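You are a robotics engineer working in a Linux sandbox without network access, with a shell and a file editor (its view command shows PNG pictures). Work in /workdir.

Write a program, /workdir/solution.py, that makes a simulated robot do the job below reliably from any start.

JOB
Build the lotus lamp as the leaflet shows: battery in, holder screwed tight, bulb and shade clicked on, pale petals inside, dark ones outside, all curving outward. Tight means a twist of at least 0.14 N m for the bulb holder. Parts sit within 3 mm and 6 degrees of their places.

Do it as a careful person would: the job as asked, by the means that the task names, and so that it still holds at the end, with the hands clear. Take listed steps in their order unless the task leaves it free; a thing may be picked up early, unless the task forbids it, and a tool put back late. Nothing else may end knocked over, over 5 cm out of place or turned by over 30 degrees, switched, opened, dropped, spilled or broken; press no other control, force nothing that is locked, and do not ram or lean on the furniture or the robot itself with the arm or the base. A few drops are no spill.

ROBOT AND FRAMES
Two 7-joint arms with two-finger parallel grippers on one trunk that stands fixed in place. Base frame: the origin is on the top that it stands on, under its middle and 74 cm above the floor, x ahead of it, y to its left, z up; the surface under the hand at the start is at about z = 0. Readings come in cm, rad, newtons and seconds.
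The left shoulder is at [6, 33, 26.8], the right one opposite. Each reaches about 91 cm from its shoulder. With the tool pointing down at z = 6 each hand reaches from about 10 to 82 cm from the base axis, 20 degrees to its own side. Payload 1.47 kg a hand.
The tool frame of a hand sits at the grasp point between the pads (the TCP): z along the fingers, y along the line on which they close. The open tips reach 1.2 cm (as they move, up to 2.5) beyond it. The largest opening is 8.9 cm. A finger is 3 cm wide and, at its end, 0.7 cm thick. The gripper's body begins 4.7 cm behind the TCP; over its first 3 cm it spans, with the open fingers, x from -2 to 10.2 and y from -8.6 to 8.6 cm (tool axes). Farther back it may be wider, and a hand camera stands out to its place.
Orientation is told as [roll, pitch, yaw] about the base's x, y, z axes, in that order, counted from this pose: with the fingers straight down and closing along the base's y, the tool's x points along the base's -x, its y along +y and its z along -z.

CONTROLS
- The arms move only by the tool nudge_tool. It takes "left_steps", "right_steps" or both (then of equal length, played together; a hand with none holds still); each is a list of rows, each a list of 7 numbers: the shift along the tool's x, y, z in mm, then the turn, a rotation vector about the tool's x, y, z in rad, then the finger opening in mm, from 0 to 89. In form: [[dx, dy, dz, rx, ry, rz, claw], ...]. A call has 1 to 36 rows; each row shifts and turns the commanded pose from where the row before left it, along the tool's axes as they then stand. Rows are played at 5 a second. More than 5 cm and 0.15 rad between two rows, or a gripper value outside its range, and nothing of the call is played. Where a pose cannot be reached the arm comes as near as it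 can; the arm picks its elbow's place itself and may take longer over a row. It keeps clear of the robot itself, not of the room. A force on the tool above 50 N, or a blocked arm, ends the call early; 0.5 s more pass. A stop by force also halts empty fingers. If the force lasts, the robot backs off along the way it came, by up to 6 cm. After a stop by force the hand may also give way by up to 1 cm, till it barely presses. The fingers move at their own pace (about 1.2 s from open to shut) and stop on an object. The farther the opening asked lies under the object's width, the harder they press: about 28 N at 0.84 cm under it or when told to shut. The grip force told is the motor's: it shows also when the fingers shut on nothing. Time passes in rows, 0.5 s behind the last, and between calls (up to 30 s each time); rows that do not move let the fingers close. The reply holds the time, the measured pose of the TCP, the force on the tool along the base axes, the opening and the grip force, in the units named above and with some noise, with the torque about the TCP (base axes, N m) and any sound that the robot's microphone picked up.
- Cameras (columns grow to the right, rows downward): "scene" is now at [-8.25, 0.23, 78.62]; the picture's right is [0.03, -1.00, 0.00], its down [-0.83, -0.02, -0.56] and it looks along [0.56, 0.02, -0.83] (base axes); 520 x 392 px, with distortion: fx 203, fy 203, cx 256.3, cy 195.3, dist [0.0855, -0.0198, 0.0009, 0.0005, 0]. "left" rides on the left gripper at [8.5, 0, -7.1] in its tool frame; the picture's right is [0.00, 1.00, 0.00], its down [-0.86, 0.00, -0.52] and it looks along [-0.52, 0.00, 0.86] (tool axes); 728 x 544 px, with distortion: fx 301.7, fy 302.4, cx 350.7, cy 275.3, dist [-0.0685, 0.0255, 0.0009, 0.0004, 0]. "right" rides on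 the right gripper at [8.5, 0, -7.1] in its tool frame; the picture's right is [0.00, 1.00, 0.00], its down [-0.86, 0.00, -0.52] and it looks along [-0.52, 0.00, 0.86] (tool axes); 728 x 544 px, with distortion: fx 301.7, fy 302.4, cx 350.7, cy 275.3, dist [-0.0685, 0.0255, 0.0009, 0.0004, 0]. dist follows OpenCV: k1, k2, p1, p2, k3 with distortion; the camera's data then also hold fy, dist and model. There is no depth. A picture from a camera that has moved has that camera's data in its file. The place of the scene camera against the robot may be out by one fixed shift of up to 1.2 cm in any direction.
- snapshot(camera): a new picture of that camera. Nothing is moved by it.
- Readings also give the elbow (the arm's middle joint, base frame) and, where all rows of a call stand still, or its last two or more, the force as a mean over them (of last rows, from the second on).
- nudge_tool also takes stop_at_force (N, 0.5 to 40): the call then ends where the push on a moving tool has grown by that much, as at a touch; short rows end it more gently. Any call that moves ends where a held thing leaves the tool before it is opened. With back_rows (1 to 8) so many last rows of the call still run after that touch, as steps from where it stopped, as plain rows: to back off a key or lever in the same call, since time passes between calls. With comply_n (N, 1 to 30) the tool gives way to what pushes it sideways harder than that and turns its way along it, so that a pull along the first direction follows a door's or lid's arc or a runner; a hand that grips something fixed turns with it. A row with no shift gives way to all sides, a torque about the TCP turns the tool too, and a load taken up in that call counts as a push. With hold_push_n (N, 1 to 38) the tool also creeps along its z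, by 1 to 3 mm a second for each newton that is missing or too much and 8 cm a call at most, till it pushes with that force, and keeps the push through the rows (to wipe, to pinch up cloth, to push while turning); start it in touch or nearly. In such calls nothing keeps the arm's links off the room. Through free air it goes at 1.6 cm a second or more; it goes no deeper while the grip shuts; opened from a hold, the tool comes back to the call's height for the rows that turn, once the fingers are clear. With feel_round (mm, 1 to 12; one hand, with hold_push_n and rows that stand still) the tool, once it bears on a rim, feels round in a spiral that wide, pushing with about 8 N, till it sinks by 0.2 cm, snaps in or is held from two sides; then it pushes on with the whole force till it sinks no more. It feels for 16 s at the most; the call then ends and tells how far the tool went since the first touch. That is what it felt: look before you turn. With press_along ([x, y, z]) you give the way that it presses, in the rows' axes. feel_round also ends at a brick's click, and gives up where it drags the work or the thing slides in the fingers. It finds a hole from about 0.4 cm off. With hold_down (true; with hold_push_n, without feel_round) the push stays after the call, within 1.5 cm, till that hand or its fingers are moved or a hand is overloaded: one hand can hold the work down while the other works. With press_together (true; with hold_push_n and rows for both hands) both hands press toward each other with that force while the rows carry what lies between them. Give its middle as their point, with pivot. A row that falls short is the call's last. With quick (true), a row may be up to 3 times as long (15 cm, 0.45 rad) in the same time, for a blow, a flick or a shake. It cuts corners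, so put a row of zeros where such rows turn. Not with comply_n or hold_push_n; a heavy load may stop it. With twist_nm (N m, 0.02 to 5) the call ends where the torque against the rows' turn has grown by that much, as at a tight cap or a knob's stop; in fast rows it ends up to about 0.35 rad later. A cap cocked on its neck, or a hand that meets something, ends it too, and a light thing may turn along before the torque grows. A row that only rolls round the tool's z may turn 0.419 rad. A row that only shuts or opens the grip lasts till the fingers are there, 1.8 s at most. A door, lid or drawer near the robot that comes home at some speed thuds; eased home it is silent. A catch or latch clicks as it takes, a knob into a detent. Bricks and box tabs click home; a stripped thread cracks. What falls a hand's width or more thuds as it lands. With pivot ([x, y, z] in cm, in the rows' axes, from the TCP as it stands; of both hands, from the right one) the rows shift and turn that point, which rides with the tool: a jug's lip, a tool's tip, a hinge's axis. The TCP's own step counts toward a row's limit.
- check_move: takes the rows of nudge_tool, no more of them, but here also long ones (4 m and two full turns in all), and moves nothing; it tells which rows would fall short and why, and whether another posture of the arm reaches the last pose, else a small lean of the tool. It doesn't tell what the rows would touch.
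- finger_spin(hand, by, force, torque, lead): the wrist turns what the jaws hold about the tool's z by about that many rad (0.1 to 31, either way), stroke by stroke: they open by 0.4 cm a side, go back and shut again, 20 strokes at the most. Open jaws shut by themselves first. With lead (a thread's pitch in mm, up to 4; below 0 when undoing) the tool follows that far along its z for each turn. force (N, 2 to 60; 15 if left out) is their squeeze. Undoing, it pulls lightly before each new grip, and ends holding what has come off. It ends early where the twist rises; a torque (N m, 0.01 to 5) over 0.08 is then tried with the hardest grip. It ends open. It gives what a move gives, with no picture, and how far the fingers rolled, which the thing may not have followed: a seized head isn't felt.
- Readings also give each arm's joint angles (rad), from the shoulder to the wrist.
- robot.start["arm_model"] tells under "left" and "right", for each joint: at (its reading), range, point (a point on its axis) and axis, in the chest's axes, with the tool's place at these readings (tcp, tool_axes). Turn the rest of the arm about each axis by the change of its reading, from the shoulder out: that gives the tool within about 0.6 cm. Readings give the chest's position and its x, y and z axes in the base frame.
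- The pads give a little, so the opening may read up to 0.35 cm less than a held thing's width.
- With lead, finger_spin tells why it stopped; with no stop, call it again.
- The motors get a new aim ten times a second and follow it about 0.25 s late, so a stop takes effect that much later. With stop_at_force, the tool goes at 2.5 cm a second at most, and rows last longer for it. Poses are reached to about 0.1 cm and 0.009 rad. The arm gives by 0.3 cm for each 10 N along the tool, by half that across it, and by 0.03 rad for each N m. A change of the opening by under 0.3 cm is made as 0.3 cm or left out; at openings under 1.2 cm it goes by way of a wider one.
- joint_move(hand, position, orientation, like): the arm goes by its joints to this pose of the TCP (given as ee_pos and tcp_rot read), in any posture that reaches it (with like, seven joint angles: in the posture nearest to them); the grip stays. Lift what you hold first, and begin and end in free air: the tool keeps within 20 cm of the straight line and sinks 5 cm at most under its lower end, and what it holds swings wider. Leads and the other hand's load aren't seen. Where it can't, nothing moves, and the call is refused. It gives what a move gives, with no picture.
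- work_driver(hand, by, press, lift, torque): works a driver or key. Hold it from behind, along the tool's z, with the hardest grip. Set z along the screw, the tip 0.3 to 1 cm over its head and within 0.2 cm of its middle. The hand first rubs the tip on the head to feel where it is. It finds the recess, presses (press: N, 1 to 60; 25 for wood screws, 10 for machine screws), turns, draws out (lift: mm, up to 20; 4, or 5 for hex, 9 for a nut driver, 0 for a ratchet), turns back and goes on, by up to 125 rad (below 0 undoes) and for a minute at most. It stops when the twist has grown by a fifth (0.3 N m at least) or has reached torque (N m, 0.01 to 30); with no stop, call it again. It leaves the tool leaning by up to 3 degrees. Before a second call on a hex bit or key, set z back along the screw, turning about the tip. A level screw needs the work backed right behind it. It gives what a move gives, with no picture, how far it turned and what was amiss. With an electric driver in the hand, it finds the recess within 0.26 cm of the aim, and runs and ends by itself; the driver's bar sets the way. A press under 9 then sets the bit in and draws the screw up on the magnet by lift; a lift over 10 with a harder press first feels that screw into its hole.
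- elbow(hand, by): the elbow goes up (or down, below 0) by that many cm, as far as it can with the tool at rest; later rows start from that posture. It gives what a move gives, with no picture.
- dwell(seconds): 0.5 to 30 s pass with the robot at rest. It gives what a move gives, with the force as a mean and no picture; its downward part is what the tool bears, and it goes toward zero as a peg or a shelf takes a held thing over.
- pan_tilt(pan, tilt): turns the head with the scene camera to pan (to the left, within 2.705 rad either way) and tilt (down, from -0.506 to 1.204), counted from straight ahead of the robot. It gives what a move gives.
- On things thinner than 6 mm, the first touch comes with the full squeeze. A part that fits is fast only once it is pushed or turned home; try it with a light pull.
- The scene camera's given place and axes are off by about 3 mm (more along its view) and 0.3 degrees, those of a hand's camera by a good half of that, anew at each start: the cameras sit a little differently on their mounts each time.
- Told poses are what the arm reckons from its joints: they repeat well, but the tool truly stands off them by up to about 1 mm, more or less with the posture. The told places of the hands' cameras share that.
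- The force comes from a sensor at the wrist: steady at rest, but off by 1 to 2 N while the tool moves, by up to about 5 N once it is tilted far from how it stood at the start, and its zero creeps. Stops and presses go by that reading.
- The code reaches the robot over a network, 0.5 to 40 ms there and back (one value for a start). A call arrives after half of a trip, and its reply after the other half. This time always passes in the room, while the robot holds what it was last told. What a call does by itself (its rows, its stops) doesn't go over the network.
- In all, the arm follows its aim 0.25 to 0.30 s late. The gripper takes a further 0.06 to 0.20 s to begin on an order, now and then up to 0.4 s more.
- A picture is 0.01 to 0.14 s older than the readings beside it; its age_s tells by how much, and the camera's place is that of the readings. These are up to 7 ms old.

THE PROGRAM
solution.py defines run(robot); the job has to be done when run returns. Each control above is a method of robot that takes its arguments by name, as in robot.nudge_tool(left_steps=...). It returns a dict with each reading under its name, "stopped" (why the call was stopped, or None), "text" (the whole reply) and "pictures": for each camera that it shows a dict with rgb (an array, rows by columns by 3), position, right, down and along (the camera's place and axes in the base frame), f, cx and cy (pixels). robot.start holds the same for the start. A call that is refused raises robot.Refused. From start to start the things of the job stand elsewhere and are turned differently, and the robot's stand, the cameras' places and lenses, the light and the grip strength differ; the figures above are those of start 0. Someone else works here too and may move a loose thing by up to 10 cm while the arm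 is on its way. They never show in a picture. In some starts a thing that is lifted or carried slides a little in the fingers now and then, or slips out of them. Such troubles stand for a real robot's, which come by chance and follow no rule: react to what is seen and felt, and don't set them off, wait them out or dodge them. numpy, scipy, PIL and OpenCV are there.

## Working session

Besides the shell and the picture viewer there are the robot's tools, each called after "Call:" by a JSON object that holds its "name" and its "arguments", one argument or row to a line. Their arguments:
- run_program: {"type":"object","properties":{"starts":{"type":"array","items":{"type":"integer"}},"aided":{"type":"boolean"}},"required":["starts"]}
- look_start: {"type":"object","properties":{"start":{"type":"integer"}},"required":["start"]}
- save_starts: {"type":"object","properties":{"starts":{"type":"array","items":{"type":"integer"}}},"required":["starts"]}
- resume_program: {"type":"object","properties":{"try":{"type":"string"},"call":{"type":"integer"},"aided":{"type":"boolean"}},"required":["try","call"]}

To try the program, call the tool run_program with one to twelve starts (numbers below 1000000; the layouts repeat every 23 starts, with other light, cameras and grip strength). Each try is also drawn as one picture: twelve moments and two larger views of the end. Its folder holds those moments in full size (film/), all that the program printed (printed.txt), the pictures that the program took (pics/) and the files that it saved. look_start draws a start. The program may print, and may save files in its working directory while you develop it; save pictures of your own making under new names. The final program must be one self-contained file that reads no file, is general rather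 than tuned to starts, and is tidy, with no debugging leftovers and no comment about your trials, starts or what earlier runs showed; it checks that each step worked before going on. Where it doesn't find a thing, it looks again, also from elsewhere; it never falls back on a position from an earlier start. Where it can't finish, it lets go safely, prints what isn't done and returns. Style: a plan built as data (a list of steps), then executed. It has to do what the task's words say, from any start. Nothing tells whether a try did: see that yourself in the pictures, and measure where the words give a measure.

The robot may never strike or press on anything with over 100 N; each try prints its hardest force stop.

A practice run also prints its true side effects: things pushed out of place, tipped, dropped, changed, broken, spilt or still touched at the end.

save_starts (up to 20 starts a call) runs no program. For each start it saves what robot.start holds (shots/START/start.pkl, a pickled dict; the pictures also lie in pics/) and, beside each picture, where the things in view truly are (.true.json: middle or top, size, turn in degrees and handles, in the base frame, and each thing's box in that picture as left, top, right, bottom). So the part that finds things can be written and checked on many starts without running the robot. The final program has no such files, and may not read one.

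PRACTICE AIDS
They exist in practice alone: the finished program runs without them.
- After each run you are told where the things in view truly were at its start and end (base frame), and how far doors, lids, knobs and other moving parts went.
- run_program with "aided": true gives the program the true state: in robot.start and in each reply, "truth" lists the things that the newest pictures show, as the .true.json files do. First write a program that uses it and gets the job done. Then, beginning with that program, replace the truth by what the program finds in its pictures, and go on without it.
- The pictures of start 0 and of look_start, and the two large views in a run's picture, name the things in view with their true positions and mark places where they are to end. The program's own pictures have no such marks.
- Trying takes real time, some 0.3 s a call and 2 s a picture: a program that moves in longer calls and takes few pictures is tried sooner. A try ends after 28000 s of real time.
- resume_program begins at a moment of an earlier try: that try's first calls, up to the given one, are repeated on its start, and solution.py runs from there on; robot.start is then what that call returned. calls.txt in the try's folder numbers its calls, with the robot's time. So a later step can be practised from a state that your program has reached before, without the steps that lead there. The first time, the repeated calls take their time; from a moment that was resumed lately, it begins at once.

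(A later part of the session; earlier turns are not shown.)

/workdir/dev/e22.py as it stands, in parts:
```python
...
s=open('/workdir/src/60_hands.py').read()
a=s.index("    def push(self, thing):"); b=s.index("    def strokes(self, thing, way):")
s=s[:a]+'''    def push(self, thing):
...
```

Call:
{"name": "run_program", "arguments": {
  "starts": [1152,1153,1155,1156,1160,1165,1167,1169,1170,1171,1172,1159],
  "aided": false
}}

```text
start 1152: the program ran to its end; ended at 1376 s after 961 calls; force stops 0; side effects: none; picture: runs/049_start1152/film.png
truly, at the start (base frame, cm): battery pack middle [63.0, -26.2, 2.6], turned 26.0 degrees; pale lamp petal middle [28.4, -28.5, 1.1], turned 163.0 degrees; pale lamp petal middle [58.8, -43.6, 1.3], turned 109.0 degrees; pale lamp petal middle [63.3, -20.3, 1.1], turned 35.0 degrees; pale lamp petal middle [52.3, -32.7, 3.1], turned 172.0 degrees; pale lamp petal middle [52.7, -43.0, 1.9], turned 91.0 degrees; pale lamp petal middle [49.3, -36.0, 1.9], turned 93.0 degrees; pale lamp petal middle [32.2, -16.6, 1.4], turned -141.0 degrees; pale lamp petal middle [36.6, -38.7, 1.4], turned -178.0 degrees; dark lamp petal middle [60.3, 11.9, 4.5], turned 12.0 degrees; dark lamp petal middle [55.5, 42.2, 1.0], turned 23.0 degrees; dark lamp petal middle [41.3, 35.9, 2.3], turned 157.0 degrees; dark lamp petal middle [35.3, 11.5, 1.6], turned 81.0 degrees; dark lamp petal middle [35.0, 28.2, 2.9], turned -10.0 degrees; dark lamp petal middle [37.0, 31.1, 1.6], turned -98.0 degrees; dark lamp petal middle [33.7, 17.0, 7.1], turned 90.0 degrees
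truly, at the end (base frame, cm): pale lamp petal middle [48.1, -7.2, 8.6], turned -135.0 degrees; pale lamp petal middle [39.8, 1.1, 8.6], turned 45.0 degrees; pale lamp petal middle [44.0, 2.8, 8.6], turned 0.0 degrees; pale lamp petal middle [38.1, -3.1, 8.6], turned 90.0 degrees; pale lamp petal middle [48.1, 1.1, 8.6], turned -45.0 degrees; pale lamp petal middle [39.8, -7.2, 8.6], turned 135.0 degrees; pale lamp petal middle [49.8, -3.1, 8.6], turned -90.0 degrees; pale lamp petal middle [44.0, -8.9, 8.6], turned -180.0 degrees; dark lamp petal middle [52.8, -6.8, 9.1], turned -112.0 degrees; dark lamp petal middle [40.3, -11.9, 9.1], turned 158.0 degrees; dark lamp petal middle [47.6, -11.9, 9.1], turned -157.0 degrees; dark lamp petal middle [40.3, 5.8, 9.1], turned 23.0 degrees; dark lamp petal middle [47.7, 5.8, 9.1], turned -22.0 degrees; dark lamp petal middle [35.1, 0.6, 9.1], turned 68.0 degrees; dark lamp petal middle [35.1, -6.7, 9.1], turned 113.0 degrees; dark lamp petal middle [52.8, 0.6, 9.1], turned -67.0 degrees
pale petal in socket 6: the pale petal was missed
The lamp is built.

start 1153: the program ran to its end; ended at 1499 s after 1006 calls; force stops 0; side effects: none; picture: runs/049_start1153/film.png
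truly, at the start (base frame, cm): battery pack middle [40.9, -12.5, 2.6], turned 70.0 degrees; pale lamp petal middle [35.8, -20.1, 3.1], turned -170.0 degrees; pale lamp petal middle [36.9, -41.2, 1.1], turned 18.0 degrees; pale lamp petal middle [61.1, -21.0, 1.2], turned -98.0 degrees; pale lamp petal middle [56.8, -4.5, 1.4], turned -75.0 degrees; pale lamp petal middle [56.6, -37.1, 1.2], turned -150.0 degrees; pale lamp petal middle [42.4, -35.6, 2.9], turned 138.0 degrees; pale lamp petal middle [61.3, -28.5, 1.2], turned 127.0 degrees; pale lamp petal middle [50.0, -27.3, 2.6], turned 109.0 degrees; dark lamp petal middle [45.6, 16.6, 1.6], turned -51.0 degrees; dark lamp petal middle [62.7, 32.4, 1.6], turned -174.0 degrees; dark lamp petal middle [38.8, 22.5, 2.4], turned -174.0 degrees; dark lamp petal middle [42.5, 24.5, 3.0], turned 110.0 degrees; dark lamp petal middle [32.4, 41.2, 1.6], turned 4.0 degrees; dark lamp petal middle [39.3, 36.0, 1.6], turned 171.0 degrees; dark lamp petal middle [33.1, 18.5, 2.3], turned 12.0 degrees
truly, at the end (base frame, cm): pale lamp petal middle [44.0, 7.9, 8.6], turned 0.0 degrees; pale lamp petal middle [48.2, -2.1, 8.6], turned -135.0 degrees; pale lamp petal middle [38.1, 2.0, 8.6], turned 90.0 degrees; pale lamp petal middle [49.9, 2.0, 8.6], turned -90.0 degrees; pale lamp petal middle [39.9, 6.2, 8.6], turned 45.0 degrees; pale lamp petal middle [48.2, 6.2, 8.6], turned -45.0 degrees; pale lamp petal middle [39.8, -2.1, 8.6], turned 135.0 degrees; pale lamp petal middle [44.0, -3.9, 8.6], turned 180.0 degrees; dark lamp petal middle [52.9, 5.7, 9.1], turned -68.0 degrees; dark lamp petal middle [47.7, 10.9, 9.1], turned -23.0 degrees; dark lamp petal middle [52.9, -1.7, 9.1], turned -113.0 degrees; dark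 lamp petal middle [35.1, -1.7, 9.1], turned 112.0 degrees; dark lamp petal middle [35.1, 5.7, 9.1], turned 67.0 degrees; dark lamp petal middle [47.6, -6.9, 9.1], turned -158.0 degrees; dark lamp petal middle [40.4, 10.9, 9.1], turned 22.0 degrees; dark lamp petal middle [40.4, -6.9, 9.1], turned 157.0 degrees
shade clicked on: the shade is not where it was
dark petal in socket 2: the dark petal has slipped out of the left hand
The lamp is built.

start 1155: the program ran to its end; ended at 1386 s after 942 calls; force stops 0; side effects: none; picture: runs/049_start1155/film.png
truly, at the start (base frame, cm): battery pack middle [58.8, -41.7, 2.6], turned -178.0 degrees; pale lamp petal middle [57.8, -17.6, 1.4], turned -140.0 degrees; pale lamp petal middle [49.6, -24.4, 2.3], turned 134.0 degrees; pale lamp petal middle [32.1, -19.5, 1.4], turned -164.0 degrees; pale lamp petal middle [56.6, 0.1, 1.4], turned -168.0 degrees; pale lamp petal middle [40.4, -22.6, 1.4], turned -163.0 degrees; pale lamp petal middle [39.4, -42.3, 1.1], turned -163.0 degrees; pale lamp petal middle [29.8, -37.6, 1.1], turned 84.0 degrees; pale lamp petal middle [58.3, -30.9, 1.4], turned -115.0 degrees; dark lamp petal middle [62.2, 39.9, 1.0], turned -13.0 degrees; dark lamp petal middle [49.4, 18.9, 3.0], turned -176.0 degrees; dark lamp petal middle [55.4, 39.3, 1.4], turned -57.0 degrees; dark lamp petal middle [62.5, 3.4, 1.6], turned -133.0 degrees; dark lamp petal middle [41.9, 25.0, 7.1], turned 90.0 degrees; dark lamp petal middle [45.8, 13.9, 2.6], turned -119.0 degrees; dark lamp petal middle [27.1, 25.4, 1.1], turned 90.0 degrees
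truly, at the end (base frame, cm): pale lamp petal middle [44.0, 2.9, 8.6], turned 0.0 degrees; pale lamp petal middle [38.1, -3.0, 8.6], turned 90.0 degrees; pale lamp petal middle [48.1, -7.2, 8.6], turned -135.0 degrees; pale lamp petal middle [39.8, -7.2, 8.6], turned 135.0 degrees; pale lamp petal middle [49.9, -3.0, 8.6], turned -90.0 degrees; pale lamp petal middle [39.8, 1.1, 8.6], turned 45.0 degrees; pale lamp petal middle [48.2, 1.1, 8.6], turned -45.0 degrees; pale lamp petal middle [43.9, -8.9, 8.6], turned 180.0 degrees; dark lamp petal middle [52.8, -6.7, 9.1], turned -113.0 degrees; dark lamp petal middle [40.3, 5.9, 9.1], turned 22.0 degrees; dark lamp petal middle [40.3, -11.9, 9.1], turned 157.0 degrees; dark lamp petal middle [52.9, 0.6, 9.1], turned -68.0 degrees; dark lamp petal middle [47.6, -11.9, 9.1], turned -158.0 degrees; dark lamp petal middle [35.1, -6.7, 9.1], turned 112.0 degrees; dark lamp petal middle [35.1, 0.7, 9.1], turned 67.0 degrees; dark lamp petal middle [47.7, 5.8, 9.1], turned -23.0 degrees
shade clicked on: the shade in the left hand is not to be made out
The lamp is built.

start 1156: the program ran to its end; ended at 1497 s after 1006 calls; force stops 0; side effects: none; picture: runs/049_start1156/film.png
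truly, at the start (base frame, cm): battery pack middle [53.7, -14.3, 2.6], turned -28.0 degrees; pale lamp petal middle [59.3, -3.0, 1.4], turned 2.0 degrees; pale lamp petal middle [40.8, -22.6, 2.1], turned 159.0 degrees; pale lamp petal middle [46.6, -17.7, 2.3], turned -126.0 degrees; pale lamp petal middle [33.5, -15.2, 2.3], turned 47.0 degrees; pale lamp petal middle [44.0, -10.9, 1.4], turned 110.0 degrees; pale lamp petal middle [40.8, -33.5, 2.2], turned 58.0 degrees; pale lamp petal middle [55.6, -40.4, 1.0], turned -76.0 degrees; pale lamp petal middle [48.1, -37.6, 1.1], turned -173.0 degrees; dark lamp petal middle [49.1, 36.8, 2.5], turned 128.0 degrees; dark lamp petal middle [59.7, 24.9, 2.2], turned 158.0 degrees; dark lamp petal middle [58.9, 41.7, 1.6], turned 12.0 degrees; dark lamp petal middle [64.8, 10.6, 1.1], turned -1.0 degrees; dark lamp petal middle [53.6, 27.7, 3.1], turned -149.0 degrees; dark lamp petal middle [37.2, 25.2, 2.5], turned 94.0 degrees; dark lamp petal middle [32.4, 29.7, 2.7], turned -100.0 degrees
truly, at the end (base frame, cm): pale lamp petal middle [44.1, 7.8, 8.6], turned 0.0 degrees; pale lamp petal middle [48.2, -2.3, 8.6], turned -135.0 degrees; pale lamp petal middle [39.8, -2.2, 8.6], turned 135.0 degrees; pale lamp petal middle [38.2, 1.9, 8.6], turned 90.0 degrees; pale lamp petal middle [49.9, 1.8, 8.6], turned -90.0 degrees; pale lamp petal middle [44.0, -4.0, 8.6], turned 180.0 degrees; pale lamp petal middle [48.2, 6.0, 8.6], turned -45.0 degrees; pale lamp petal middle [39.9, 6.1, 8.6], turned 45.0 degrees; dark lamp petal middle [35.1, -1.7, 9.1], turned 112.0 degrees; dark lamp petal middle [40.5, 10.8, 9.1], turned 22.0 degrees; dark lamp petal middle [35.2, 5.6, 9.1], turned 67.0 degrees; dark lamp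 petal middle [40.3, -7.0, 9.1], turned 157.0 degrees; dark lamp petal middle [52.9, 5.5, 9.1], turned -68.0 degrees; dark lamp petal middle [52.9, -1.9, 9.1], turned -113.0 degrees; dark lamp petal middle [47.8, 10.7, 9.1], turned -23.0 degrees; dark lamp petal middle [47.6, -7.0, 9.1], turned -158.0 degrees
The lamp is built.

start 1160: the program ran to its end; ended at 1436 s after 952 calls; force stops 0; side effects: none; picture: runs/049_start1160/film.png
truly, at the start (base frame, cm): battery pack middle [55.9, -22.4, 2.6], turned 25.0 degrees; pale lamp petal middle [59.0, -8.1, 1.4], turned 63.0 degrees; pale lamp petal middle [37.9, -26.3, 2.4], turned -111.0 degrees; pale lamp petal middle [46.0, -37.6, 2.0], turned -173.0 degrees; pale lamp petal middle [61.4, -17.3, 1.3], turned 43.0 degrees; pale lamp petal middle [27.4, -25.3, 0.7], turned -177.0 degrees; pale lamp petal middle [62.2, -37.8, 1.1], turned -34.0 degrees; pale lamp petal middle [36.5, -12.7, 1.4], turned 122.0 degrees; pale lamp petal middle [35.2, -37.2, 1.4], turned -126.0 degrees; dark lamp petal middle [37.5, 46.5, 1.0], turned -45.0 degrees; dark lamp petal middle [61.3, 4.8, 1.5], turned 140.0 degrees; dark lamp petal middle [53.8, 30.3, 3.2], turned 125.0 degrees; dark lamp petal middle [49.3, 22.1, 3.1], turned 83.0 degrees; dark lamp petal middle [37.7, 23.6, 3.1], turned 105.0 degrees; dark lamp petal middle [47.1, 42.4, 1.6], turned -85.0 degrees; dark lamp petal middle [45.6, 14.4, 1.6], turned -107.0 degrees
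truly, at the end (base frame, cm): pale lamp petal middle [44.1, 7.8, 8.6], turned 0.0 degrees; pale lamp petal middle [44.0, -3.9, 8.6], turned 180.0 degrees; pale lamp petal middle [48.2, 6.1, 8.6], turned -45.0 degrees; pale lamp petal middle [38.2, 1.9, 8.6], turned 90.0 degrees; pale lamp petal middle [48.2, -2.2, 8.6], turned -135.0 degrees; pale lamp petal middle [39.9, -2.2, 8.6], turned 135.0 degrees; pale lamp petal middle [49.9, 1.9, 8.6], turned -90.0 degrees; pale lamp petal middle [39.9, 6.1, 8.6], turned 45.0 degrees; dark lamp petal middle [40.4, -6.9, 9.1], turned 157.0 degrees; dark lamp petal middle [47.7, 10.8, 9.1], turned -23.0 degrees; dark lamp petal middle [35.1, -1.7, 9.1], turned 112.0 degrees; dark lamp petal middle [40.4, 10.8, 9.1], turned 22.0 degrees; dark lamp petal middle [52.9, -1.7, 9.1], turned -113.0 degrees; dark lamp petal middle [35.2, 5.7, 9.1], turned 67.0 degrees; dark lamp petal middle [52.9, 5.6, 9.1], turned -68.0 degrees; dark lamp petal middle [47.7, -6.9, 9.1], turned -158.0 degrees
holder screwed tight: the holder is not where it was
The lamp is built.

start 1165: the program ran to its end; ended at 1564 s after 1017 calls; force stops 0; side effects: none; picture: runs/049_start1165/film.png
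truly, at the start (base frame, cm): battery pack middle [60.3, 9.9, 2.6], turned -17.0 degrees; pale lamp petal middle [30.0, -31.3, 1.1], turned 79.0 degrees; pale lamp petal middle [59.4, -12.6, 2.1], turned -174.0 degrees; pale lamp petal middle [49.2, -22.3, 2.1], turned 16.0 degrees; pale lamp petal middle [62.1, -7.6, 1.2], turned 130.0 degrees; pale lamp petal middle [31.5, -23.6, 1.2], turned -81.0 degrees; pale lamp petal middle [33.9, -16.9, 2.8], turned 88.0 degrees; pale lamp petal middle [44.9, -14.5, 2.1], turned 32.0 degrees; pale lamp petal middle [59.6, -1.8, 1.7], turned 8.0 degrees; dark lamp petal middle [25.6, 26.9, 1.1], turned 123.0 degrees; dark lamp petal middle [57.8, 44.2, 1.3], turned -83.0 degrees; dark lamp petal middle [55.7, 35.5, 2.1], turned 165.0 degrees; dark lamp petal middle [46.4, 14.6, 2.4], turned 127.0 degrees; dark lamp petal middle [41.9, 30.0, 7.1], turned 90.0 degrees; dark lamp petal middle [34.2, 43.6, 1.3], turned -44.0 degrees; dark lamp petal middle [46.3, 44.7, 1.2], turned -73.0 degrees
truly, at the end (base frame, cm): pale lamp petal middle [48.3, -1.8, 8.6], turned -134.0 degrees; pale lamp petal middle [38.1, 2.1, 8.6], turned 91.0 degrees; pale lamp petal middle [39.8, 6.3, 8.6], turned 46.0 degrees; pale lamp petal middle [48.1, 6.5, 8.6], turned -44.0 degrees; pale lamp petal middle [40.0, -2.0, 8.6], turned 136.0 degrees; pale lamp petal middle [43.9, 8.1, 8.6], turned 1.0 degrees; pale lamp petal middle [49.9, 2.4, 8.6], turned -89.0 degrees; pale lamp petal middle [44.1, -3.7, 8.6], turned -179.0 degrees; dark lamp petal middle [35.2, -1.6, 9.1], turned 114.0 degrees; dark lamp petal middle [40.6, -6.7, 9.1], turned 159.0 degrees; dark lamp petal middle [47.9, -6.6, 9.1], turned -156.0 degrees; dark lamp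 petal middle [47.5, 11.2, 9.1], turned -21.0 degrees; dark lamp petal middle [52.8, 6.1, 9.1], turned -66.0 degrees; dark lamp petal middle [53.0, -1.3, 9.1], turned -111.0 degrees; dark lamp petal middle [35.1, 5.7, 9.1], turned 69.0 degrees; dark lamp petal middle [40.2, 11.0, 9.1], turned 24.0 degrees
battery in: the dark petal has slipped out of the left hand
pale petal in socket 1: the pale petal does not go in
pale petal in socket 7: the pale petal does not go in
dark petal in socket 4: the dark petal is not where it was
The lamp is built.

start 1167: the program ran to its end; ended at 1528 s after 1034 calls; force stops 0; side effects: none; picture: runs/049_start1167/film.png
truly, at the start (base frame, cm): battery pack middle [42.0, -11.0, 2.6], turned 103.0 degrees; pale lamp petal middle [46.6, -40.3, 0.9], turned 121.0 degrees; pale lamp petal middle [36.0, -12.3, 1.4], turned 59.0 degrees; pale lamp petal middle [62.3, -34.9, 1.4], turned -167.0 degrees; pale lamp petal middle [56.1, -7.3, 1.4], turned -69.0 degrees; pale lamp petal middle [49.1, -12.1, 1.4], turned -2.0 degrees; pale lamp petal middle [63.8, -20.8, 1.1], turned -167.0 degrees; pale lamp petal middle [35.8, -31.8, 1.4], turned 111.0 degrees; pale lamp petal middle [43.1, -22.6, 2.2], turned -62.0 degrees; dark lamp petal middle [49.9, 18.5, 2.5], turned -76.0 degrees; dark lamp petal middle [55.0, 10.3, 1.6], turned 37.0 degrees; dark lamp petal middle [59.4, 13.9, 2.1], turned 174.0 degrees; dark lamp petal middle [57.4, 48.2, 1.0], turned 5.0 degrees; dark lamp petal middle [50.8, 44.0, 1.2], turned -15.0 degrees; dark lamp petal middle [35.1, 39.7, 2.2], turned 176.0 degrees; dark lamp petal middle [38.1, 19.3, 2.4], turned -41.0 degrees
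truly, at the end (base frame, cm): pale lamp petal middle [39.9, -2.2, 8.6], turned 135.0 degrees; pale lamp petal middle [38.2, 2.0, 8.6], turned 90.0 degrees; pale lamp petal middle [39.9, 6.1, 8.6], turned 45.0 degrees; pale lamp petal middle [44.1, 7.8, 8.6], turned 0.0 degrees; pale lamp petal middle [49.9, 2.0, 8.6], turned -90.0 degrees; pale lamp petal middle [44.1, -3.9, 8.6], turned 180.0 degrees; pale lamp petal middle [48.2, 6.1, 8.6], turned -45.0 degrees; pale lamp petal middle [48.2, -2.2, 8.6], turned -135.0 degrees; dark lamp petal middle [47.8, -6.9, 9.1], turned -158.0 degrees; dark lamp petal middle [52.9, 5.6, 9.1], turned -68.0 degrees; dark lamp petal middle [35.2, -1.7, 9.1], turned 112.0 degrees; dark lamp petal middle [40.4, -6.9, 9.1], turned 157.0 degrees; dark lamp petal middle [52.9, -1.7, 9.1], turned -113.0 degrees; dark lamp petal middle [47.7, 10.8, 9.1], turned -23.0 degrees; dark lamp petal middle [40.4, 10.9, 9.1], turned 22.0 degrees; dark lamp petal middle [35.2, 5.6, 9.1], turned 67.0 degrees
dark petal in socket 5: the left arm was stopped on its way: stopped (left hand): the held thing left the tool; the commanded pose is now the measured one
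dark petal in socket 2: the dark petal does not go in
dark petal in socket 4: the dark petal does not go in
The lamp is built.

start 1169: the program ran to its end; ended at 1506 s after 1020 calls; force stops 0; side effects: none; picture: runs/049_start1169/film.png
truly, at the start (base frame, cm): battery pack middle [34.1, -47.2, 1.5], turned -177.0 degrees; pale lamp petal middle [57.8, -42.7, 2.1], turned -116.0 degrees; pale lamp petal middle [38.8, -15.9, 2.2], turned 153.0 degrees; pale lamp petal middle [58.5, -10.2, 1.5], turned 106.0 degrees; pale lamp petal middle [42.0, -35.5, 2.2], turned 25.0 degrees; pale lamp petal middle [53.7, -36.0, 2.4], turned -47.0 degrees; pale lamp petal middle [47.8, -34.8, 2.2], turned -84.0 degrees; pale lamp petal middle [53.5, -26.3, 1.9], turned -98.0 degrees; pale lamp petal middle [63.2, -39.8, 1.0], turned -103.0 degrees; dark lamp petal middle [51.8, 8.3, 1.6], turned -156.0 degrees; dark lamp petal middle [35.3, 13.7, 2.5], turned 79.0 degrees; dark lamp petal middle [57.9, 37.1, 1.5], turned -112.0 degrees; dark lamp petal middle [59.1, -5.3, 2.1], turned -176.0 degrees; dark lamp petal middle [59.1, 15.7, 3.4], turned 172.0 degrees; dark lamp petal middle [40.5, 26.3, 2.3], turned 17.0 degrees; dark lamp petal middle [26.9, 29.6, 1.2], turned 11.0 degrees
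truly, at the end (base frame, cm): pale lamp petal middle [39.9, -7.1, 8.6], turned 134.0 degrees; pale lamp petal middle [50.0, -3.2, 8.6], turned -91.0 degrees; pale lamp petal middle [48.2, -7.3, 8.6], turned -136.0 degrees; pale lamp petal middle [48.3, 1.1, 8.6], turned -46.0 degrees; pale lamp petal middle [38.2, -2.9, 8.6], turned 89.0 degrees; pale lamp petal middle [44.0, -8.9, 8.6], turned 179.0 degrees; pale lamp petal middle [44.2, 2.8, 8.6], turned -1.0 degrees; pale lamp petal middle [40.0, 1.2, 8.6], turned 44.0 degrees; dark lamp petal middle [53.0, 0.5, 9.1], turned -68.0 degrees; dark lamp petal middle [40.6, 5.9, 9.1], turned 22.0 degrees; dark lamp petal middle [40.3, -11.8, 9.1], turned 157.0 degrees; dark lamp petal middle [35.2, -6.5, 9.1], turned 112.0 degrees; dark lamp petal middle [35.3, 0.8, 9.1], turned 67.0 degrees; dark lamp petal middle [47.6, -12.0, 9.1], turned -158.0 degrees; dark lamp petal middle [52.9, -6.9, 9.1], turned -113.0 degrees; dark lamp petal middle [47.9, 5.8, 9.1], turned -23.0 degrees
battery in: the battery has slipped out of the right hand
dark petal in socket 3: the dark petal does not go in
dark petal in socket 5: the dark petal does not go in
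The lamp is built.

start 1170: the program ran to its end; ended at 1430 s after 971 calls; force stops 0; side effects: none; picture: runs/049_start1170/film.png
truly, at the start (base frame, cm): battery pack middle [33.3, -26.5, 2.6], turned 161.0 degrees; pale lamp petal middle [63.1, -22.6, 1.0], turned 87.0 degrees; pale lamp petal middle [57.5, -38.3, 1.4], turned 167.0 degrees; pale lamp petal middle [38.4, -41.7, 1.2], turned -173.0 degrees; pale lamp petal middle [47.1, -32.6, 2.6], turned -168.0 degrees; pale lamp petal middle [59.6, -12.7, 1.4], turned -158.0 degrees; pale lamp petal middle [44.8, -35.1, 1.4], turned -107.0 degrees; pale lamp petal middle [32.9, -18.5, 1.4], turned -49.0 degrees; pale lamp petal middle [31.9, -36.6, 1.7], turned 45.0 degrees; dark lamp petal middle [64.0, -4.9, 1.3], turned -95.0 degrees; dark lamp petal middle [55.9, 14.5, 2.6], turned -37.0 degrees; dark lamp petal middle [46.6, 24.6, 2.6], turned -31.0 degrees; dark lamp petal middle [65.1, 5.1, 1.0], turned -175.0 degrees; dark lamp petal middle [61.7, 16.1, 1.8], turned -126.0 degrees; dark lamp petal middle [37.0, 30.6, 1.6], turned -145.0 degrees; dark lamp petal middle [33.3, 14.0, 2.3], turned 57.0 degrees
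truly, at the end (base frame, cm): pale lamp petal middle [38.0, -3.1, 8.6], turned 90.0 degrees; pale lamp petal middle [39.7, -7.2, 8.6], turned 135.0 degrees; pale lamp petal middle [48.0, -7.3, 8.6], turned -135.0 degrees; pale lamp petal middle [43.9, -9.0, 8.6], turned 180.0 degrees; pale lamp petal middle [49.8, -3.2, 8.6], turned -90.0 degrees; pale lamp petal middle [48.1, 1.0, 8.6], turned -45.0 degrees; pale lamp petal middle [43.9, 2.8, 8.6], turned 0.0 degrees; pale lamp petal middle [39.8, 1.1, 8.6], turned 45.0 degrees; dark lamp petal middle [40.2, 5.8, 9.1], turned 22.0 degrees; dark lamp petal middle [47.6, 5.7, 9.1], turned -23.0 degrees; dark lamp petal middle [52.8, -6.8, 9.1], turned -113.0 degrees; dark lamp petal middle [35.0, 0.6, 9.1], turned 67.0 degrees; dark lamp petal middle [40.2, -12.0, 9.1], turned 157.0 degrees; dark lamp petal middle [35.0, -6.7, 9.1], turned 112.0 degrees; dark lamp petal middle [52.8, 0.5, 9.1], turned -68.0 degrees; dark lamp petal middle [47.5, -12.0, 9.1], turned -158.0 degrees
bulb clicked on: the bulb does not go in
bulb clicked on: the bulb does not go in
The lamp is built.

start 1171: the program ran to its end; ended at 1511 s after 1020 calls; force stops 0; side effects: none; picture: runs/049_start1171/film.png
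truly, at the start (base frame, cm): battery pack middle [45.1, -11.4, 2.6], turned 66.0 degrees; pale lamp petal middle [61.1, -21.6, 1.2], turned 69.0 degrees; pale lamp petal middle [62.9, -4.4, 1.0], turned 90.0 degrees; pale lamp petal middle [58.7, -12.0, 1.4], turned 164.0 degrees; pale lamp petal middle [32.6, -2.3, 1.4], turned -177.0 degrees; pale lamp petal middle [35.1, -29.9, 1.4], turned -108.0 degrees; pale lamp petal middle [43.3, -21.0, 2.1], turned -143.0 degrees; pale lamp petal middle [33.0, -23.0, 1.4], turned 118.0 degrees; pale lamp petal middle [58.5, -35.4, 1.4], turned 169.0 degrees; dark lamp petal middle [44.7, 14.1, 2.3], turned -120.0 degrees; dark lamp petal middle [31.3, 24.6, 1.6], turned 166.0 degrees; dark lamp petal middle [62.6, 5.5, 1.6], turned -93.0 degrees; dark lamp petal middle [59.1, 46.7, 1.0], turned 34.0 degrees; dark lamp petal middle [56.5, 9.0, 2.3], turned 176.0 degrees; dark lamp petal middle [49.7, 43.4, 1.4], turned -19.0 degrees; dark lamp petal middle [52.7, 25.8, 3.1], turned -149.0 degrees
truly, at the end (base frame, cm): pale lamp petal middle [48.3, 6.1, 8.6], turned -45.0 degrees; pale lamp petal middle [44.1, 7.9, 8.6], turned 0.0 degrees; pale lamp petal middle [38.2, 2.0, 8.6], turned 90.0 degrees; pale lamp petal middle [50.0, 2.0, 8.6], turned -90.0 degrees; pale lamp petal middle [40.0, 6.1, 8.6], turned 45.0 degrees; pale lamp petal middle [48.2, -2.2, 8.6], turned -135.0 degrees; pale lamp petal middle [44.1, -3.9, 8.6], turned 180.0 degrees; pale lamp petal middle [39.9, -2.2, 8.6], turned 135.0 degrees; dark lamp petal middle [40.4, 10.9, 9.1], turned 22.0 degrees; dark lamp petal middle [40.4, -6.9, 9.1], turned 157.0 degrees; dark lamp petal middle [53.0, 5.6, 9.1], turned -68.0 degrees; dark lamp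 petal middle [47.8, 10.8, 9.1], turned -23.0 degrees; dark lamp petal middle [35.2, -1.6, 9.1], turned 112.0 degrees; dark lamp petal middle [53.0, -1.7, 9.1], turned -113.0 degrees; dark lamp petal middle [47.8, -6.9, 9.1], turned -158.0 degrees; dark lamp petal middle [35.2, 5.7, 9.1], turned 67.0 degrees
shade clicked on: the shade seems to have moved
pale petal in socket 8: the pale petal was missed
dark petal in socket 3: the dark petal has slipped out of the left hand
The lamp is built.

start 1172: the program ran to its end; ended at 1573 s after 1079 calls; force stops 0; side effects: none; picture: runs/049_start1172/film.png
truly, at the start (base frame, cm): battery pack middle [58.4, -4.6, 2.6], turned -24.0 degrees; pale lamp petal middle [36.4, -37.2, 1.4], turned -77.0 degrees; pale lamp petal middle [41.7, -13.0, 2.1], turned 19.0 degrees; pale lamp petal middle [58.6, -19.3, 1.4], turned -44.0 degrees; pale lamp petal middle [59.1, -37.3, 1.4], turned -118.0 degrees; pale lamp petal middle [42.3, -21.9, 1.4], turned 83.0 degrees; pale lamp petal middle [47.1, -11.6, 1.4], turned -127.0 degrees; pale lamp petal middle [43.9, -29.4, 1.9], turned 115.0 degrees; pale lamp petal middle [30.2, -25.6, 1.6], turned 65.0 degrees; dark lamp petal middle [64.9, 24.3, 1.0], turned -75.0 degrees; dark lamp petal middle [46.5, 27.4, 2.5], turned -173.0 degrees; dark lamp petal middle [57.9, 8.0, 1.7], turned -177.0 degrees; dark lamp petal middle [50.4, 17.4, 2.2], turned -175.0 degrees; dark lamp petal middle [50.5, 42.1, 2.1], turned 54.0 degrees; dark lamp petal middle [47.3, 45.9, 0.7], turned -84.0 degrees; dark lamp petal middle [59.8, 0.8, 1.5], turned 124.0 degrees
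truly, at the end (base frame, cm): pale lamp petal middle [43.9, -3.9, 8.6], turned 180.0 degrees; pale lamp petal middle [39.8, 6.1, 8.6], turned 45.0 degrees; pale lamp petal middle [49.8, 1.9, 8.6], turned -90.0 degrees; pale lamp petal middle [48.1, 6.1, 8.6], turned -45.0 degrees; pale lamp petal middle [48.1, -2.2, 8.6], turned -135.0 degrees; pale lamp petal middle [39.8, -2.2, 8.6], turned 135.0 degrees; pale lamp petal middle [38.1, 2.0, 8.6], turned 90.0 degrees; pale lamp petal middle [44.0, 7.8, 8.6], turned 0.0 degrees; dark lamp petal middle [47.7, 10.8, 9.1], turned -23.0 degrees; dark lamp petal middle [35.1, -1.7, 9.1], turned 112.0 degrees; dark lamp petal middle [52.9, 5.6, 9.1], turned -68.0 degrees; dark lamp petal middle [40.3, 10.8, 9.1], turned 22.0 degrees; dark lamp petal middle [47.6, -6.9, 9.1], turned -158.0 degrees; dark lamp petal middle [52.9, -1.7, 9.1], turned -113.0 degrees; dark lamp petal middle [35.1, 5.7, 9.1], turned 67.0 degrees; dark lamp petal middle [40.3, -6.9, 9.1], turned 157.0 degrees
holder screwed tight: the holder is not where it was
bulb clicked on: the bulb does not go in
dark petal in socket 8: no dark petal can be grasped
The lamp is built.

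start 1159: the program ran to its end; ended at 1531 s after 1007 calls; force stops 0; side effects: none; picture: runs/049_start1159/film.png
truly, at the start (base frame, cm): battery pack middle [38.2, -31.7, 2.6], turned 110.0 degrees; pale lamp petal middle [60.1, -0.4, 1.4], turned 147.0 degrees; pale lamp petal middle [28.4, -23.7, 1.1], turned -114.0 degrees; pale lamp petal middle [51.6, -29.8, 2.0], turned 126.0 degrees; pale lamp petal middle [37.0, -38.1, 1.1], turned 129.0 degrees; pale lamp petal middle [49.4, -19.8, 1.9], turned 172.0 degrees; pale lamp petal middle [59.8, -22.2, 1.4], turned 8.0 degrees; pale lamp petal middle [40.5, -24.1, 2.2], turned 47.0 degrees; pale lamp petal middle [34.5, -11.0, 1.4], turned -91.0 degrees; dark lamp petal middle [60.5, -13.1, 2.2], turned -157.0 degrees; dark lamp petal middle [59.8, 27.6, 4.2], turned 13.0 degrees; dark lamp petal middle [61.2, 45.5, 1.0], turned -37.0 degrees; dark lamp petal middle [39.0, 15.6, 1.6], turned 165.0 degrees; dark lamp petal middle [30.6, 43.0, 1.5], turned 42.0 degrees; dark lamp petal middle [37.1, 44.3, 1.3], turned 89.0 degrees; dark lamp petal middle [43.7, 32.9, 3.1], turned -4.0 degrees
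truly, at the end (base frame, cm): pale lamp petal middle [44.1, 7.7, 8.6], turned -1.0 degrees; pale lamp petal middle [39.8, -2.3, 8.6], turned 134.0 degrees; pale lamp petal middle [39.9, 6.1, 8.6], turned 44.0 degrees; pale lamp petal middle [43.9, -4.0, 8.6], turned 179.0 degrees; pale lamp petal middle [48.2, 5.9, 8.6], turned -46.0 degrees; pale lamp petal middle [48.1, -2.4, 8.6], turned -136.0 degrees; pale lamp petal middle [38.1, 1.9, 8.6], turned 89.0 degrees; pale lamp petal middle [49.9, 1.7, 8.6], turned -91.0 degrees; dark lamp petal middle [40.4, 10.8, 9.1], turned 22.0 degrees; dark lamp petal middle [35.2, 5.6, 9.1], turned 67.0 degrees; dark lamp petal middle [47.8, 10.7, 9.1], turned -23.0 degrees; dark lamp petal middle [52.9, 5.4, 9.1], turned -68.0 degrees; dark lamp petal middle [52.8, -2.0, 9.1], turned -113.0 degrees; dark lamp petal middle [40.2, -7.0, 9.1], turned 157.0 degrees; dark lamp petal middle [47.5, -7.1, 9.1], turned -158.0 degrees; dark lamp petal middle [35.1, -1.7, 9.1], turned 112.0 degrees
pale petal in socket 4: the pale petal is not where it was
The lamp is built.
```

```bash
cd /workdir && md5sum solution.py && ls runs/049_start1152 runs/049_start1152/film && head -5 runs/049_start1152/calls.txt | cut -c1-300 && grep -n -i -E "finger_spin|snap|twist" runs/049_start1152/calls.txt | cut -c1-300 | head -20
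```

```text
82e6931d5fbeabc09e06ab0a1a044136  solution.py
runs/049_start1152:
calls.txt
film
film.png
pics
printed.txt
solution.py

runs/049_start1152/film:
00_0s.png
01_37s.png
02_105s.png
03_150s.png
04_258s.png
05_359s.png
06_447s.png
07_617s.png
08_845s.png
09_1045s.png
10_1220s.png
11_1376s.png
1 2.6 s joint_move
2 3.4 s nudge_tool
3 3.4 s snapshot
4 6.2 s joint_move
5 6.2 s snapshot
3:3 3.4 s snapshot
5:5 6.2 s snapshot
7:7 8.7 s snapshot
11:11 14.0 s snapshot
13:13 16.9 s snapshot
15:15 19.2 s snapshot
17:17 21.3 s snapshot
19:19 23.1 s snapshot
22:22 29.1 s snapshot
24:24 30.6 s snapshot
26:26 32.3 s snapshot
28:28 34.0 s snapshot
30:30 35.4 s snapshot
32:32 37.2 s snapshot
34:34 38.8 s snapshot
37:37 41.8 s snapshot
39:39 43.4 s snapshot
42:42 46.1 s snapshot
44:44 47.5 s snapshot
46:46 49.1 s snapshot
```

View /workdir/runs/049_start1172/film.png

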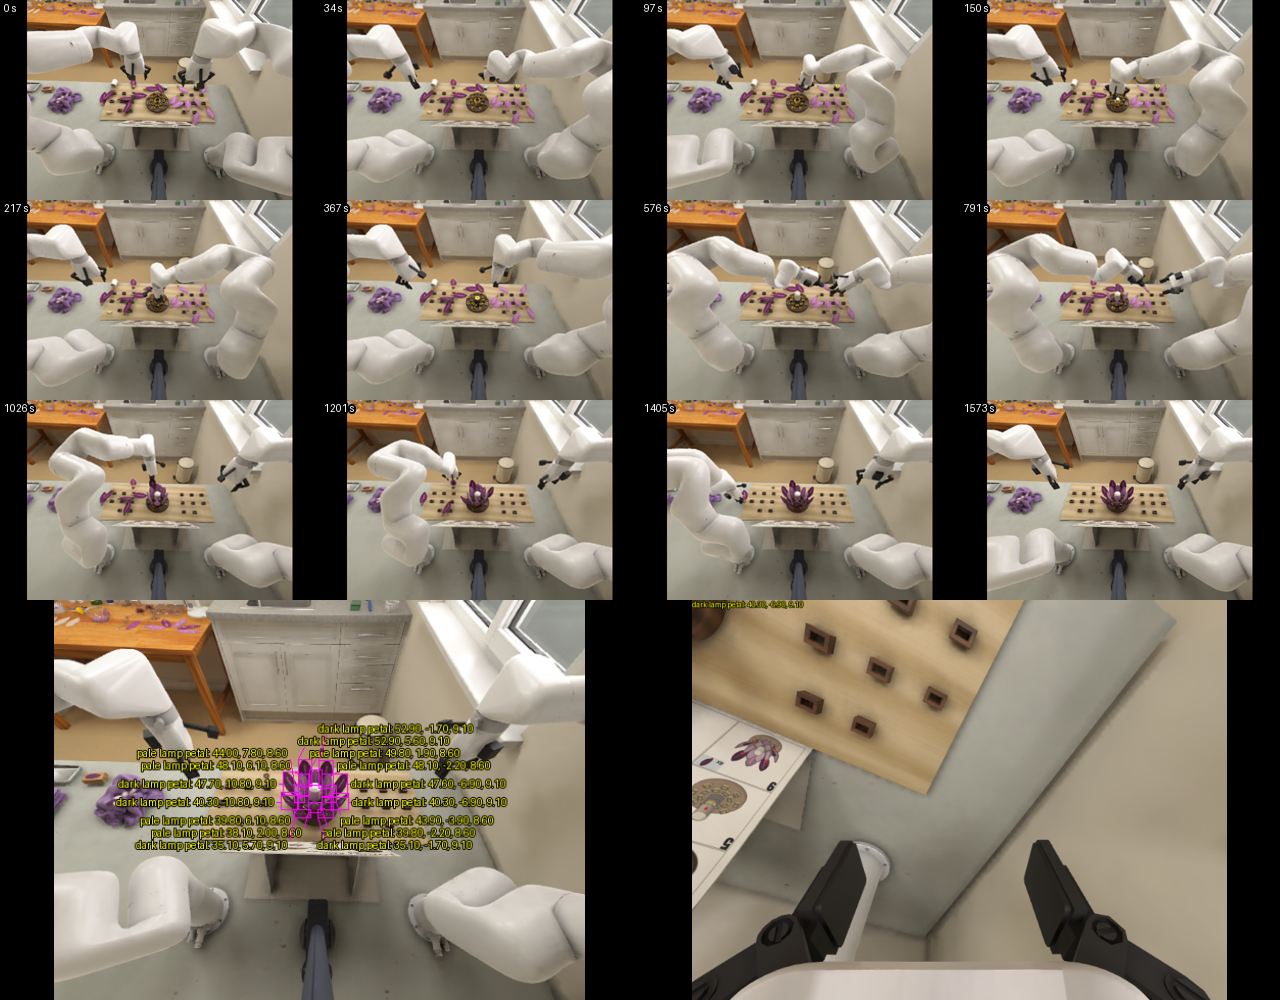

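```bash
cd /workdir && ls runs/049_start1152/pics | tail -4 && cat > dev/t_71.py <<'EOF'
import glob
from PIL import Image,ImageDraw
runs=sorted(d for d in glob.glob('/workdir/runs/049_start*'))
A=Image.new('RGB',(4*400,3*300));B=Image.new('RGB',(4*400,3*300))
for i,r in enumerate(runs):
    p=sorted(glob.glob(r+'/pics/*.png'),key=lambda s:int(s.split('/')[-1].split('_')[0]))[-1]
    im=Image.open(p).convert('RGB').resize((400,300),Image.LANCZOS);ImageDraw.Draw(im).text((4,4),r[-4:],fill=(0,255,0));A.paste(im,(i%4*400,i//4*300))
    im=Image.open(sorted(glob.glob(r+'/film/*.png'))[-1]).convert('RGB');w,h=im.size
    im=im.crop((int(w*.22),int(h*.24),int(w*.78),int(h*.80))).resize((400,300),Image.LANCZOS);ImageDraw.Draw(im).text((4,4),r[-4:],fill=(0,255,0));B.paste(im,(i%4*400,i//4*300))
A.save('/workdir/v/a.png');B.save('/workdir/v/b.png')
EOF
python3 dev/t_71.py; for r in runs/049_start*; do echo $r $(cmp -s $r/solution.py solution.py && echo same) spins $(grep -c finger_spin $r/calls.txt); done; grep -v -E "snapshot$|nudge_tool$|joint_move$" runs/049_start1152/calls.txt | head
```

```text
991_right.json
991_right.png
999_left.json
999_left.png
runs/049_start1152 same spins 1
runs/049_start1153 same spins 1
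runs/049_start1155 same spins 1
runs/049_start1156 same spins 1
runs/049_start1159 same spins 1
runs/049_start1160 same spins 1
runs/049_start1165 same spins 1
runs/049_start1167 same spins 1
runs/049_start1169 same spins 1
runs/049_start1170 same spins 1
runs/049_start1171 same spins 1
runs/049_start1172 same spins 1
132 258.3 s finger_spin
```

View /workdir/v/a.png

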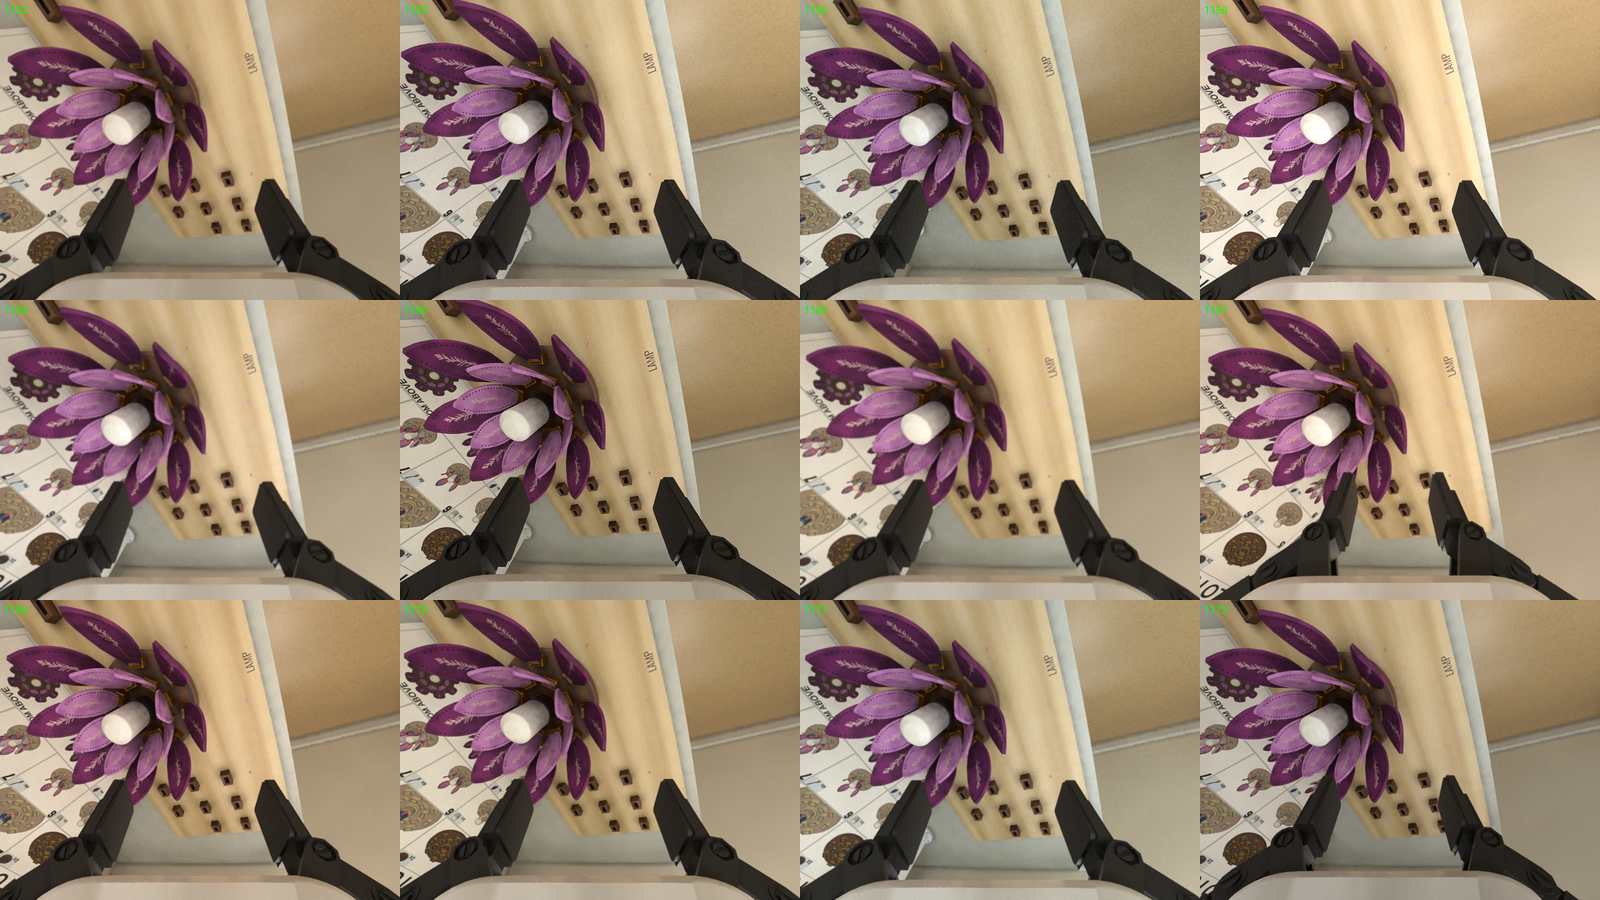

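View /workdir/v/b.png

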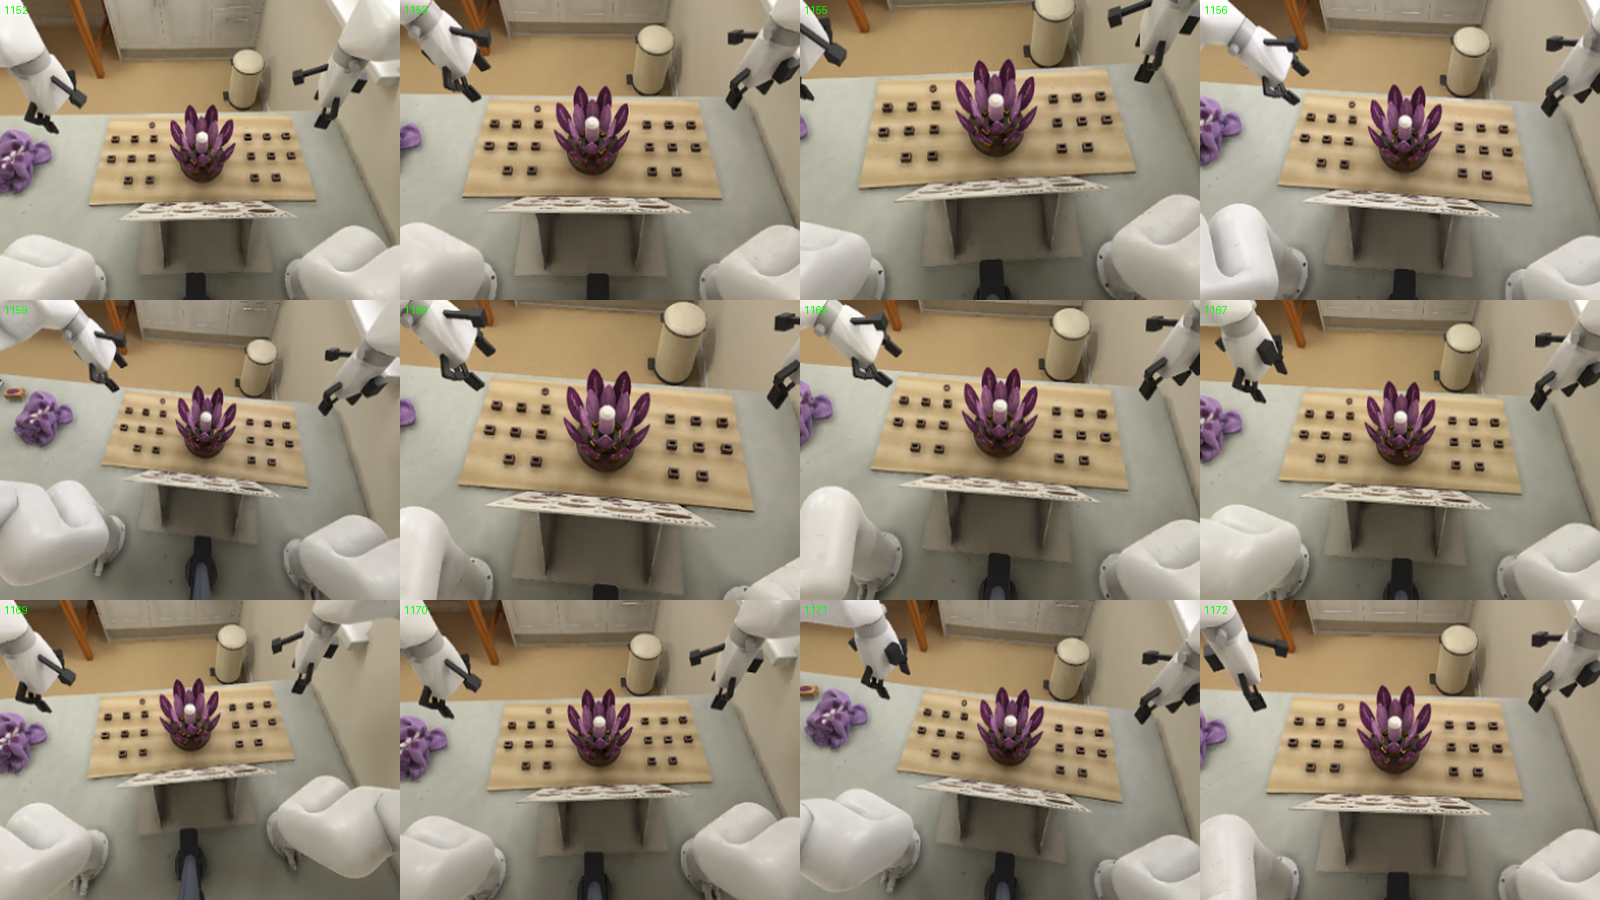

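```bash
cd /workdir && ls runs/049_start1169/pics | sort -n | head -8; ls runs/049_start1169/pics | sort -n | tail -2; cat runs/049_start1169/pics/$(ls runs/049_start1169/pics | sort -n | grep json | sed -n 30p) | head -c 700; echo; grep -c snapshot runs/049_start1169/calls.txt; ls runs/049_start1169/pics/*.png | wc -l; grep finger_spin runs/049_start1169/calls.txt; grep -n -A22 "def print_upright" src/*.py | cut -c1-150; grep -n -A3 "^BATTERY = " src/20_shapes.py
```

```text
000_left.json
000_left.png
000_right.json
000_right.png
000_scene.json
000_scene.png
003_left.json
003_left.png
1075_right.json
1075_right.png
{"position": [41.05, -51.94, 30.85], "right": [-0.7003, -0.7131, 0.0319], "down": [-0.6581, 0.6624, 0.3581], "along": [-0.2764, 0.2298, -0.9332], "f": 301.7, "cx": 350.7, "cy": 275.3, "fy": 302.4, "dist": [-0.0685, 0.0255, 0.0009, 0.0004, 0], "model": "radial", "age_s": 0.051}
232
235
143 278.7 s finger_spin
src/45_find.py:267:def print_upright(view, pose):
src/45_find.py-268-    """How clearly the "3.7 V" on a battery in this pose reads upright; below zero if it stands on its head."""
src/45_find.py-269-    angle, z = np.meshgrid(np.radians(np.arange(0, 480, 2)), np.linspace(2.5, 0.9, 30))
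src/45_find.py-270-    outward = np.stack([np.cos(angle), np.sin(angle), 0 * angle], -1)
src/45_find.py-271-    band = carry(pose, 1.52 * outward + z[..., None] * EZ)
src/45_find.py-272-    shown = np.sum(unit(view.place - band) * (outward @ pose[:3, :3].T), -1) > 0.3
src/45_find.py-273-    shown &= view.sees(band.reshape(-1, 3)).reshape(shown.shape)
src/45_find.py-274-    red = np.log(sample(view.rgb, view.project(band))[..., 0] + np.float32(15))
src/45_find.py-275-    ink = shown * np.clip(2 * (red - cv2.morphologyEx(red, cv2.MORPH_OPEN, np.ones((7, 7)))) - 0.2, 0, 1)
src/45_find.py-276-    ink = np.maximum(ink - np.median(ink, 0), 0)
src/45_find.py-277-    strokes = [[(2, 2), (6, 1), (10, 3), (9, 7), (5, 8), (10, 10), (10, 13), (6, 15), (2, 14)], [(15, 14), (15, 15)],
src/45_find.py-278-               [(20, 1), (30, 1), (24, 15)], [(36, 1), (42, 15), (48, 1)]]
src/45_find.py-279-    text = cv2.polylines(np.zeros((17, 51), np.float32), [np.int32(stroke) for stroke in strokes], False, 1, 2)
src/45_find.py-280-    up, down = (cv2.matchTemplate(ink, lettering, cv2.TM_CCORR).max() for lettering in (text, text[::-1, ::-1].copy()))
src/45_find.py-281-    return (up - down) / text.sum()
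src/45_find.py-282-
src/45_find.py-283-
src/45_find.py-284-def strongest(things):
src/45_find.py-285-    return max(things, key=lambda thing: thing.support)
src/45_find.py-286-
src/45_find.py-287-
src/45_find.py-288-def foremost(fits, margin):
src/45_find.py-289-    """The first of the fits, unless another is better by the margin."""
89:BATTERY = turned([(0, 0, None), (0, 1.52, 'steel'), (0.6, 1.52, 'steel'), (2.8, 1.52, 'blue'), (3.4, 1.52, 'steel'),
90-                  (3.4, 0, 'steel')])
91-HOLDER = turned([(0, 0, None), (0, 2.4, 'black'), (3.1, 2.4, 'black'), (3.1, 1.78, 'black'), (3.9, 1.78, 'brass'),
92-                 (3.9, 0.52, 'brass'), (3.9, 0, 'black')])
```

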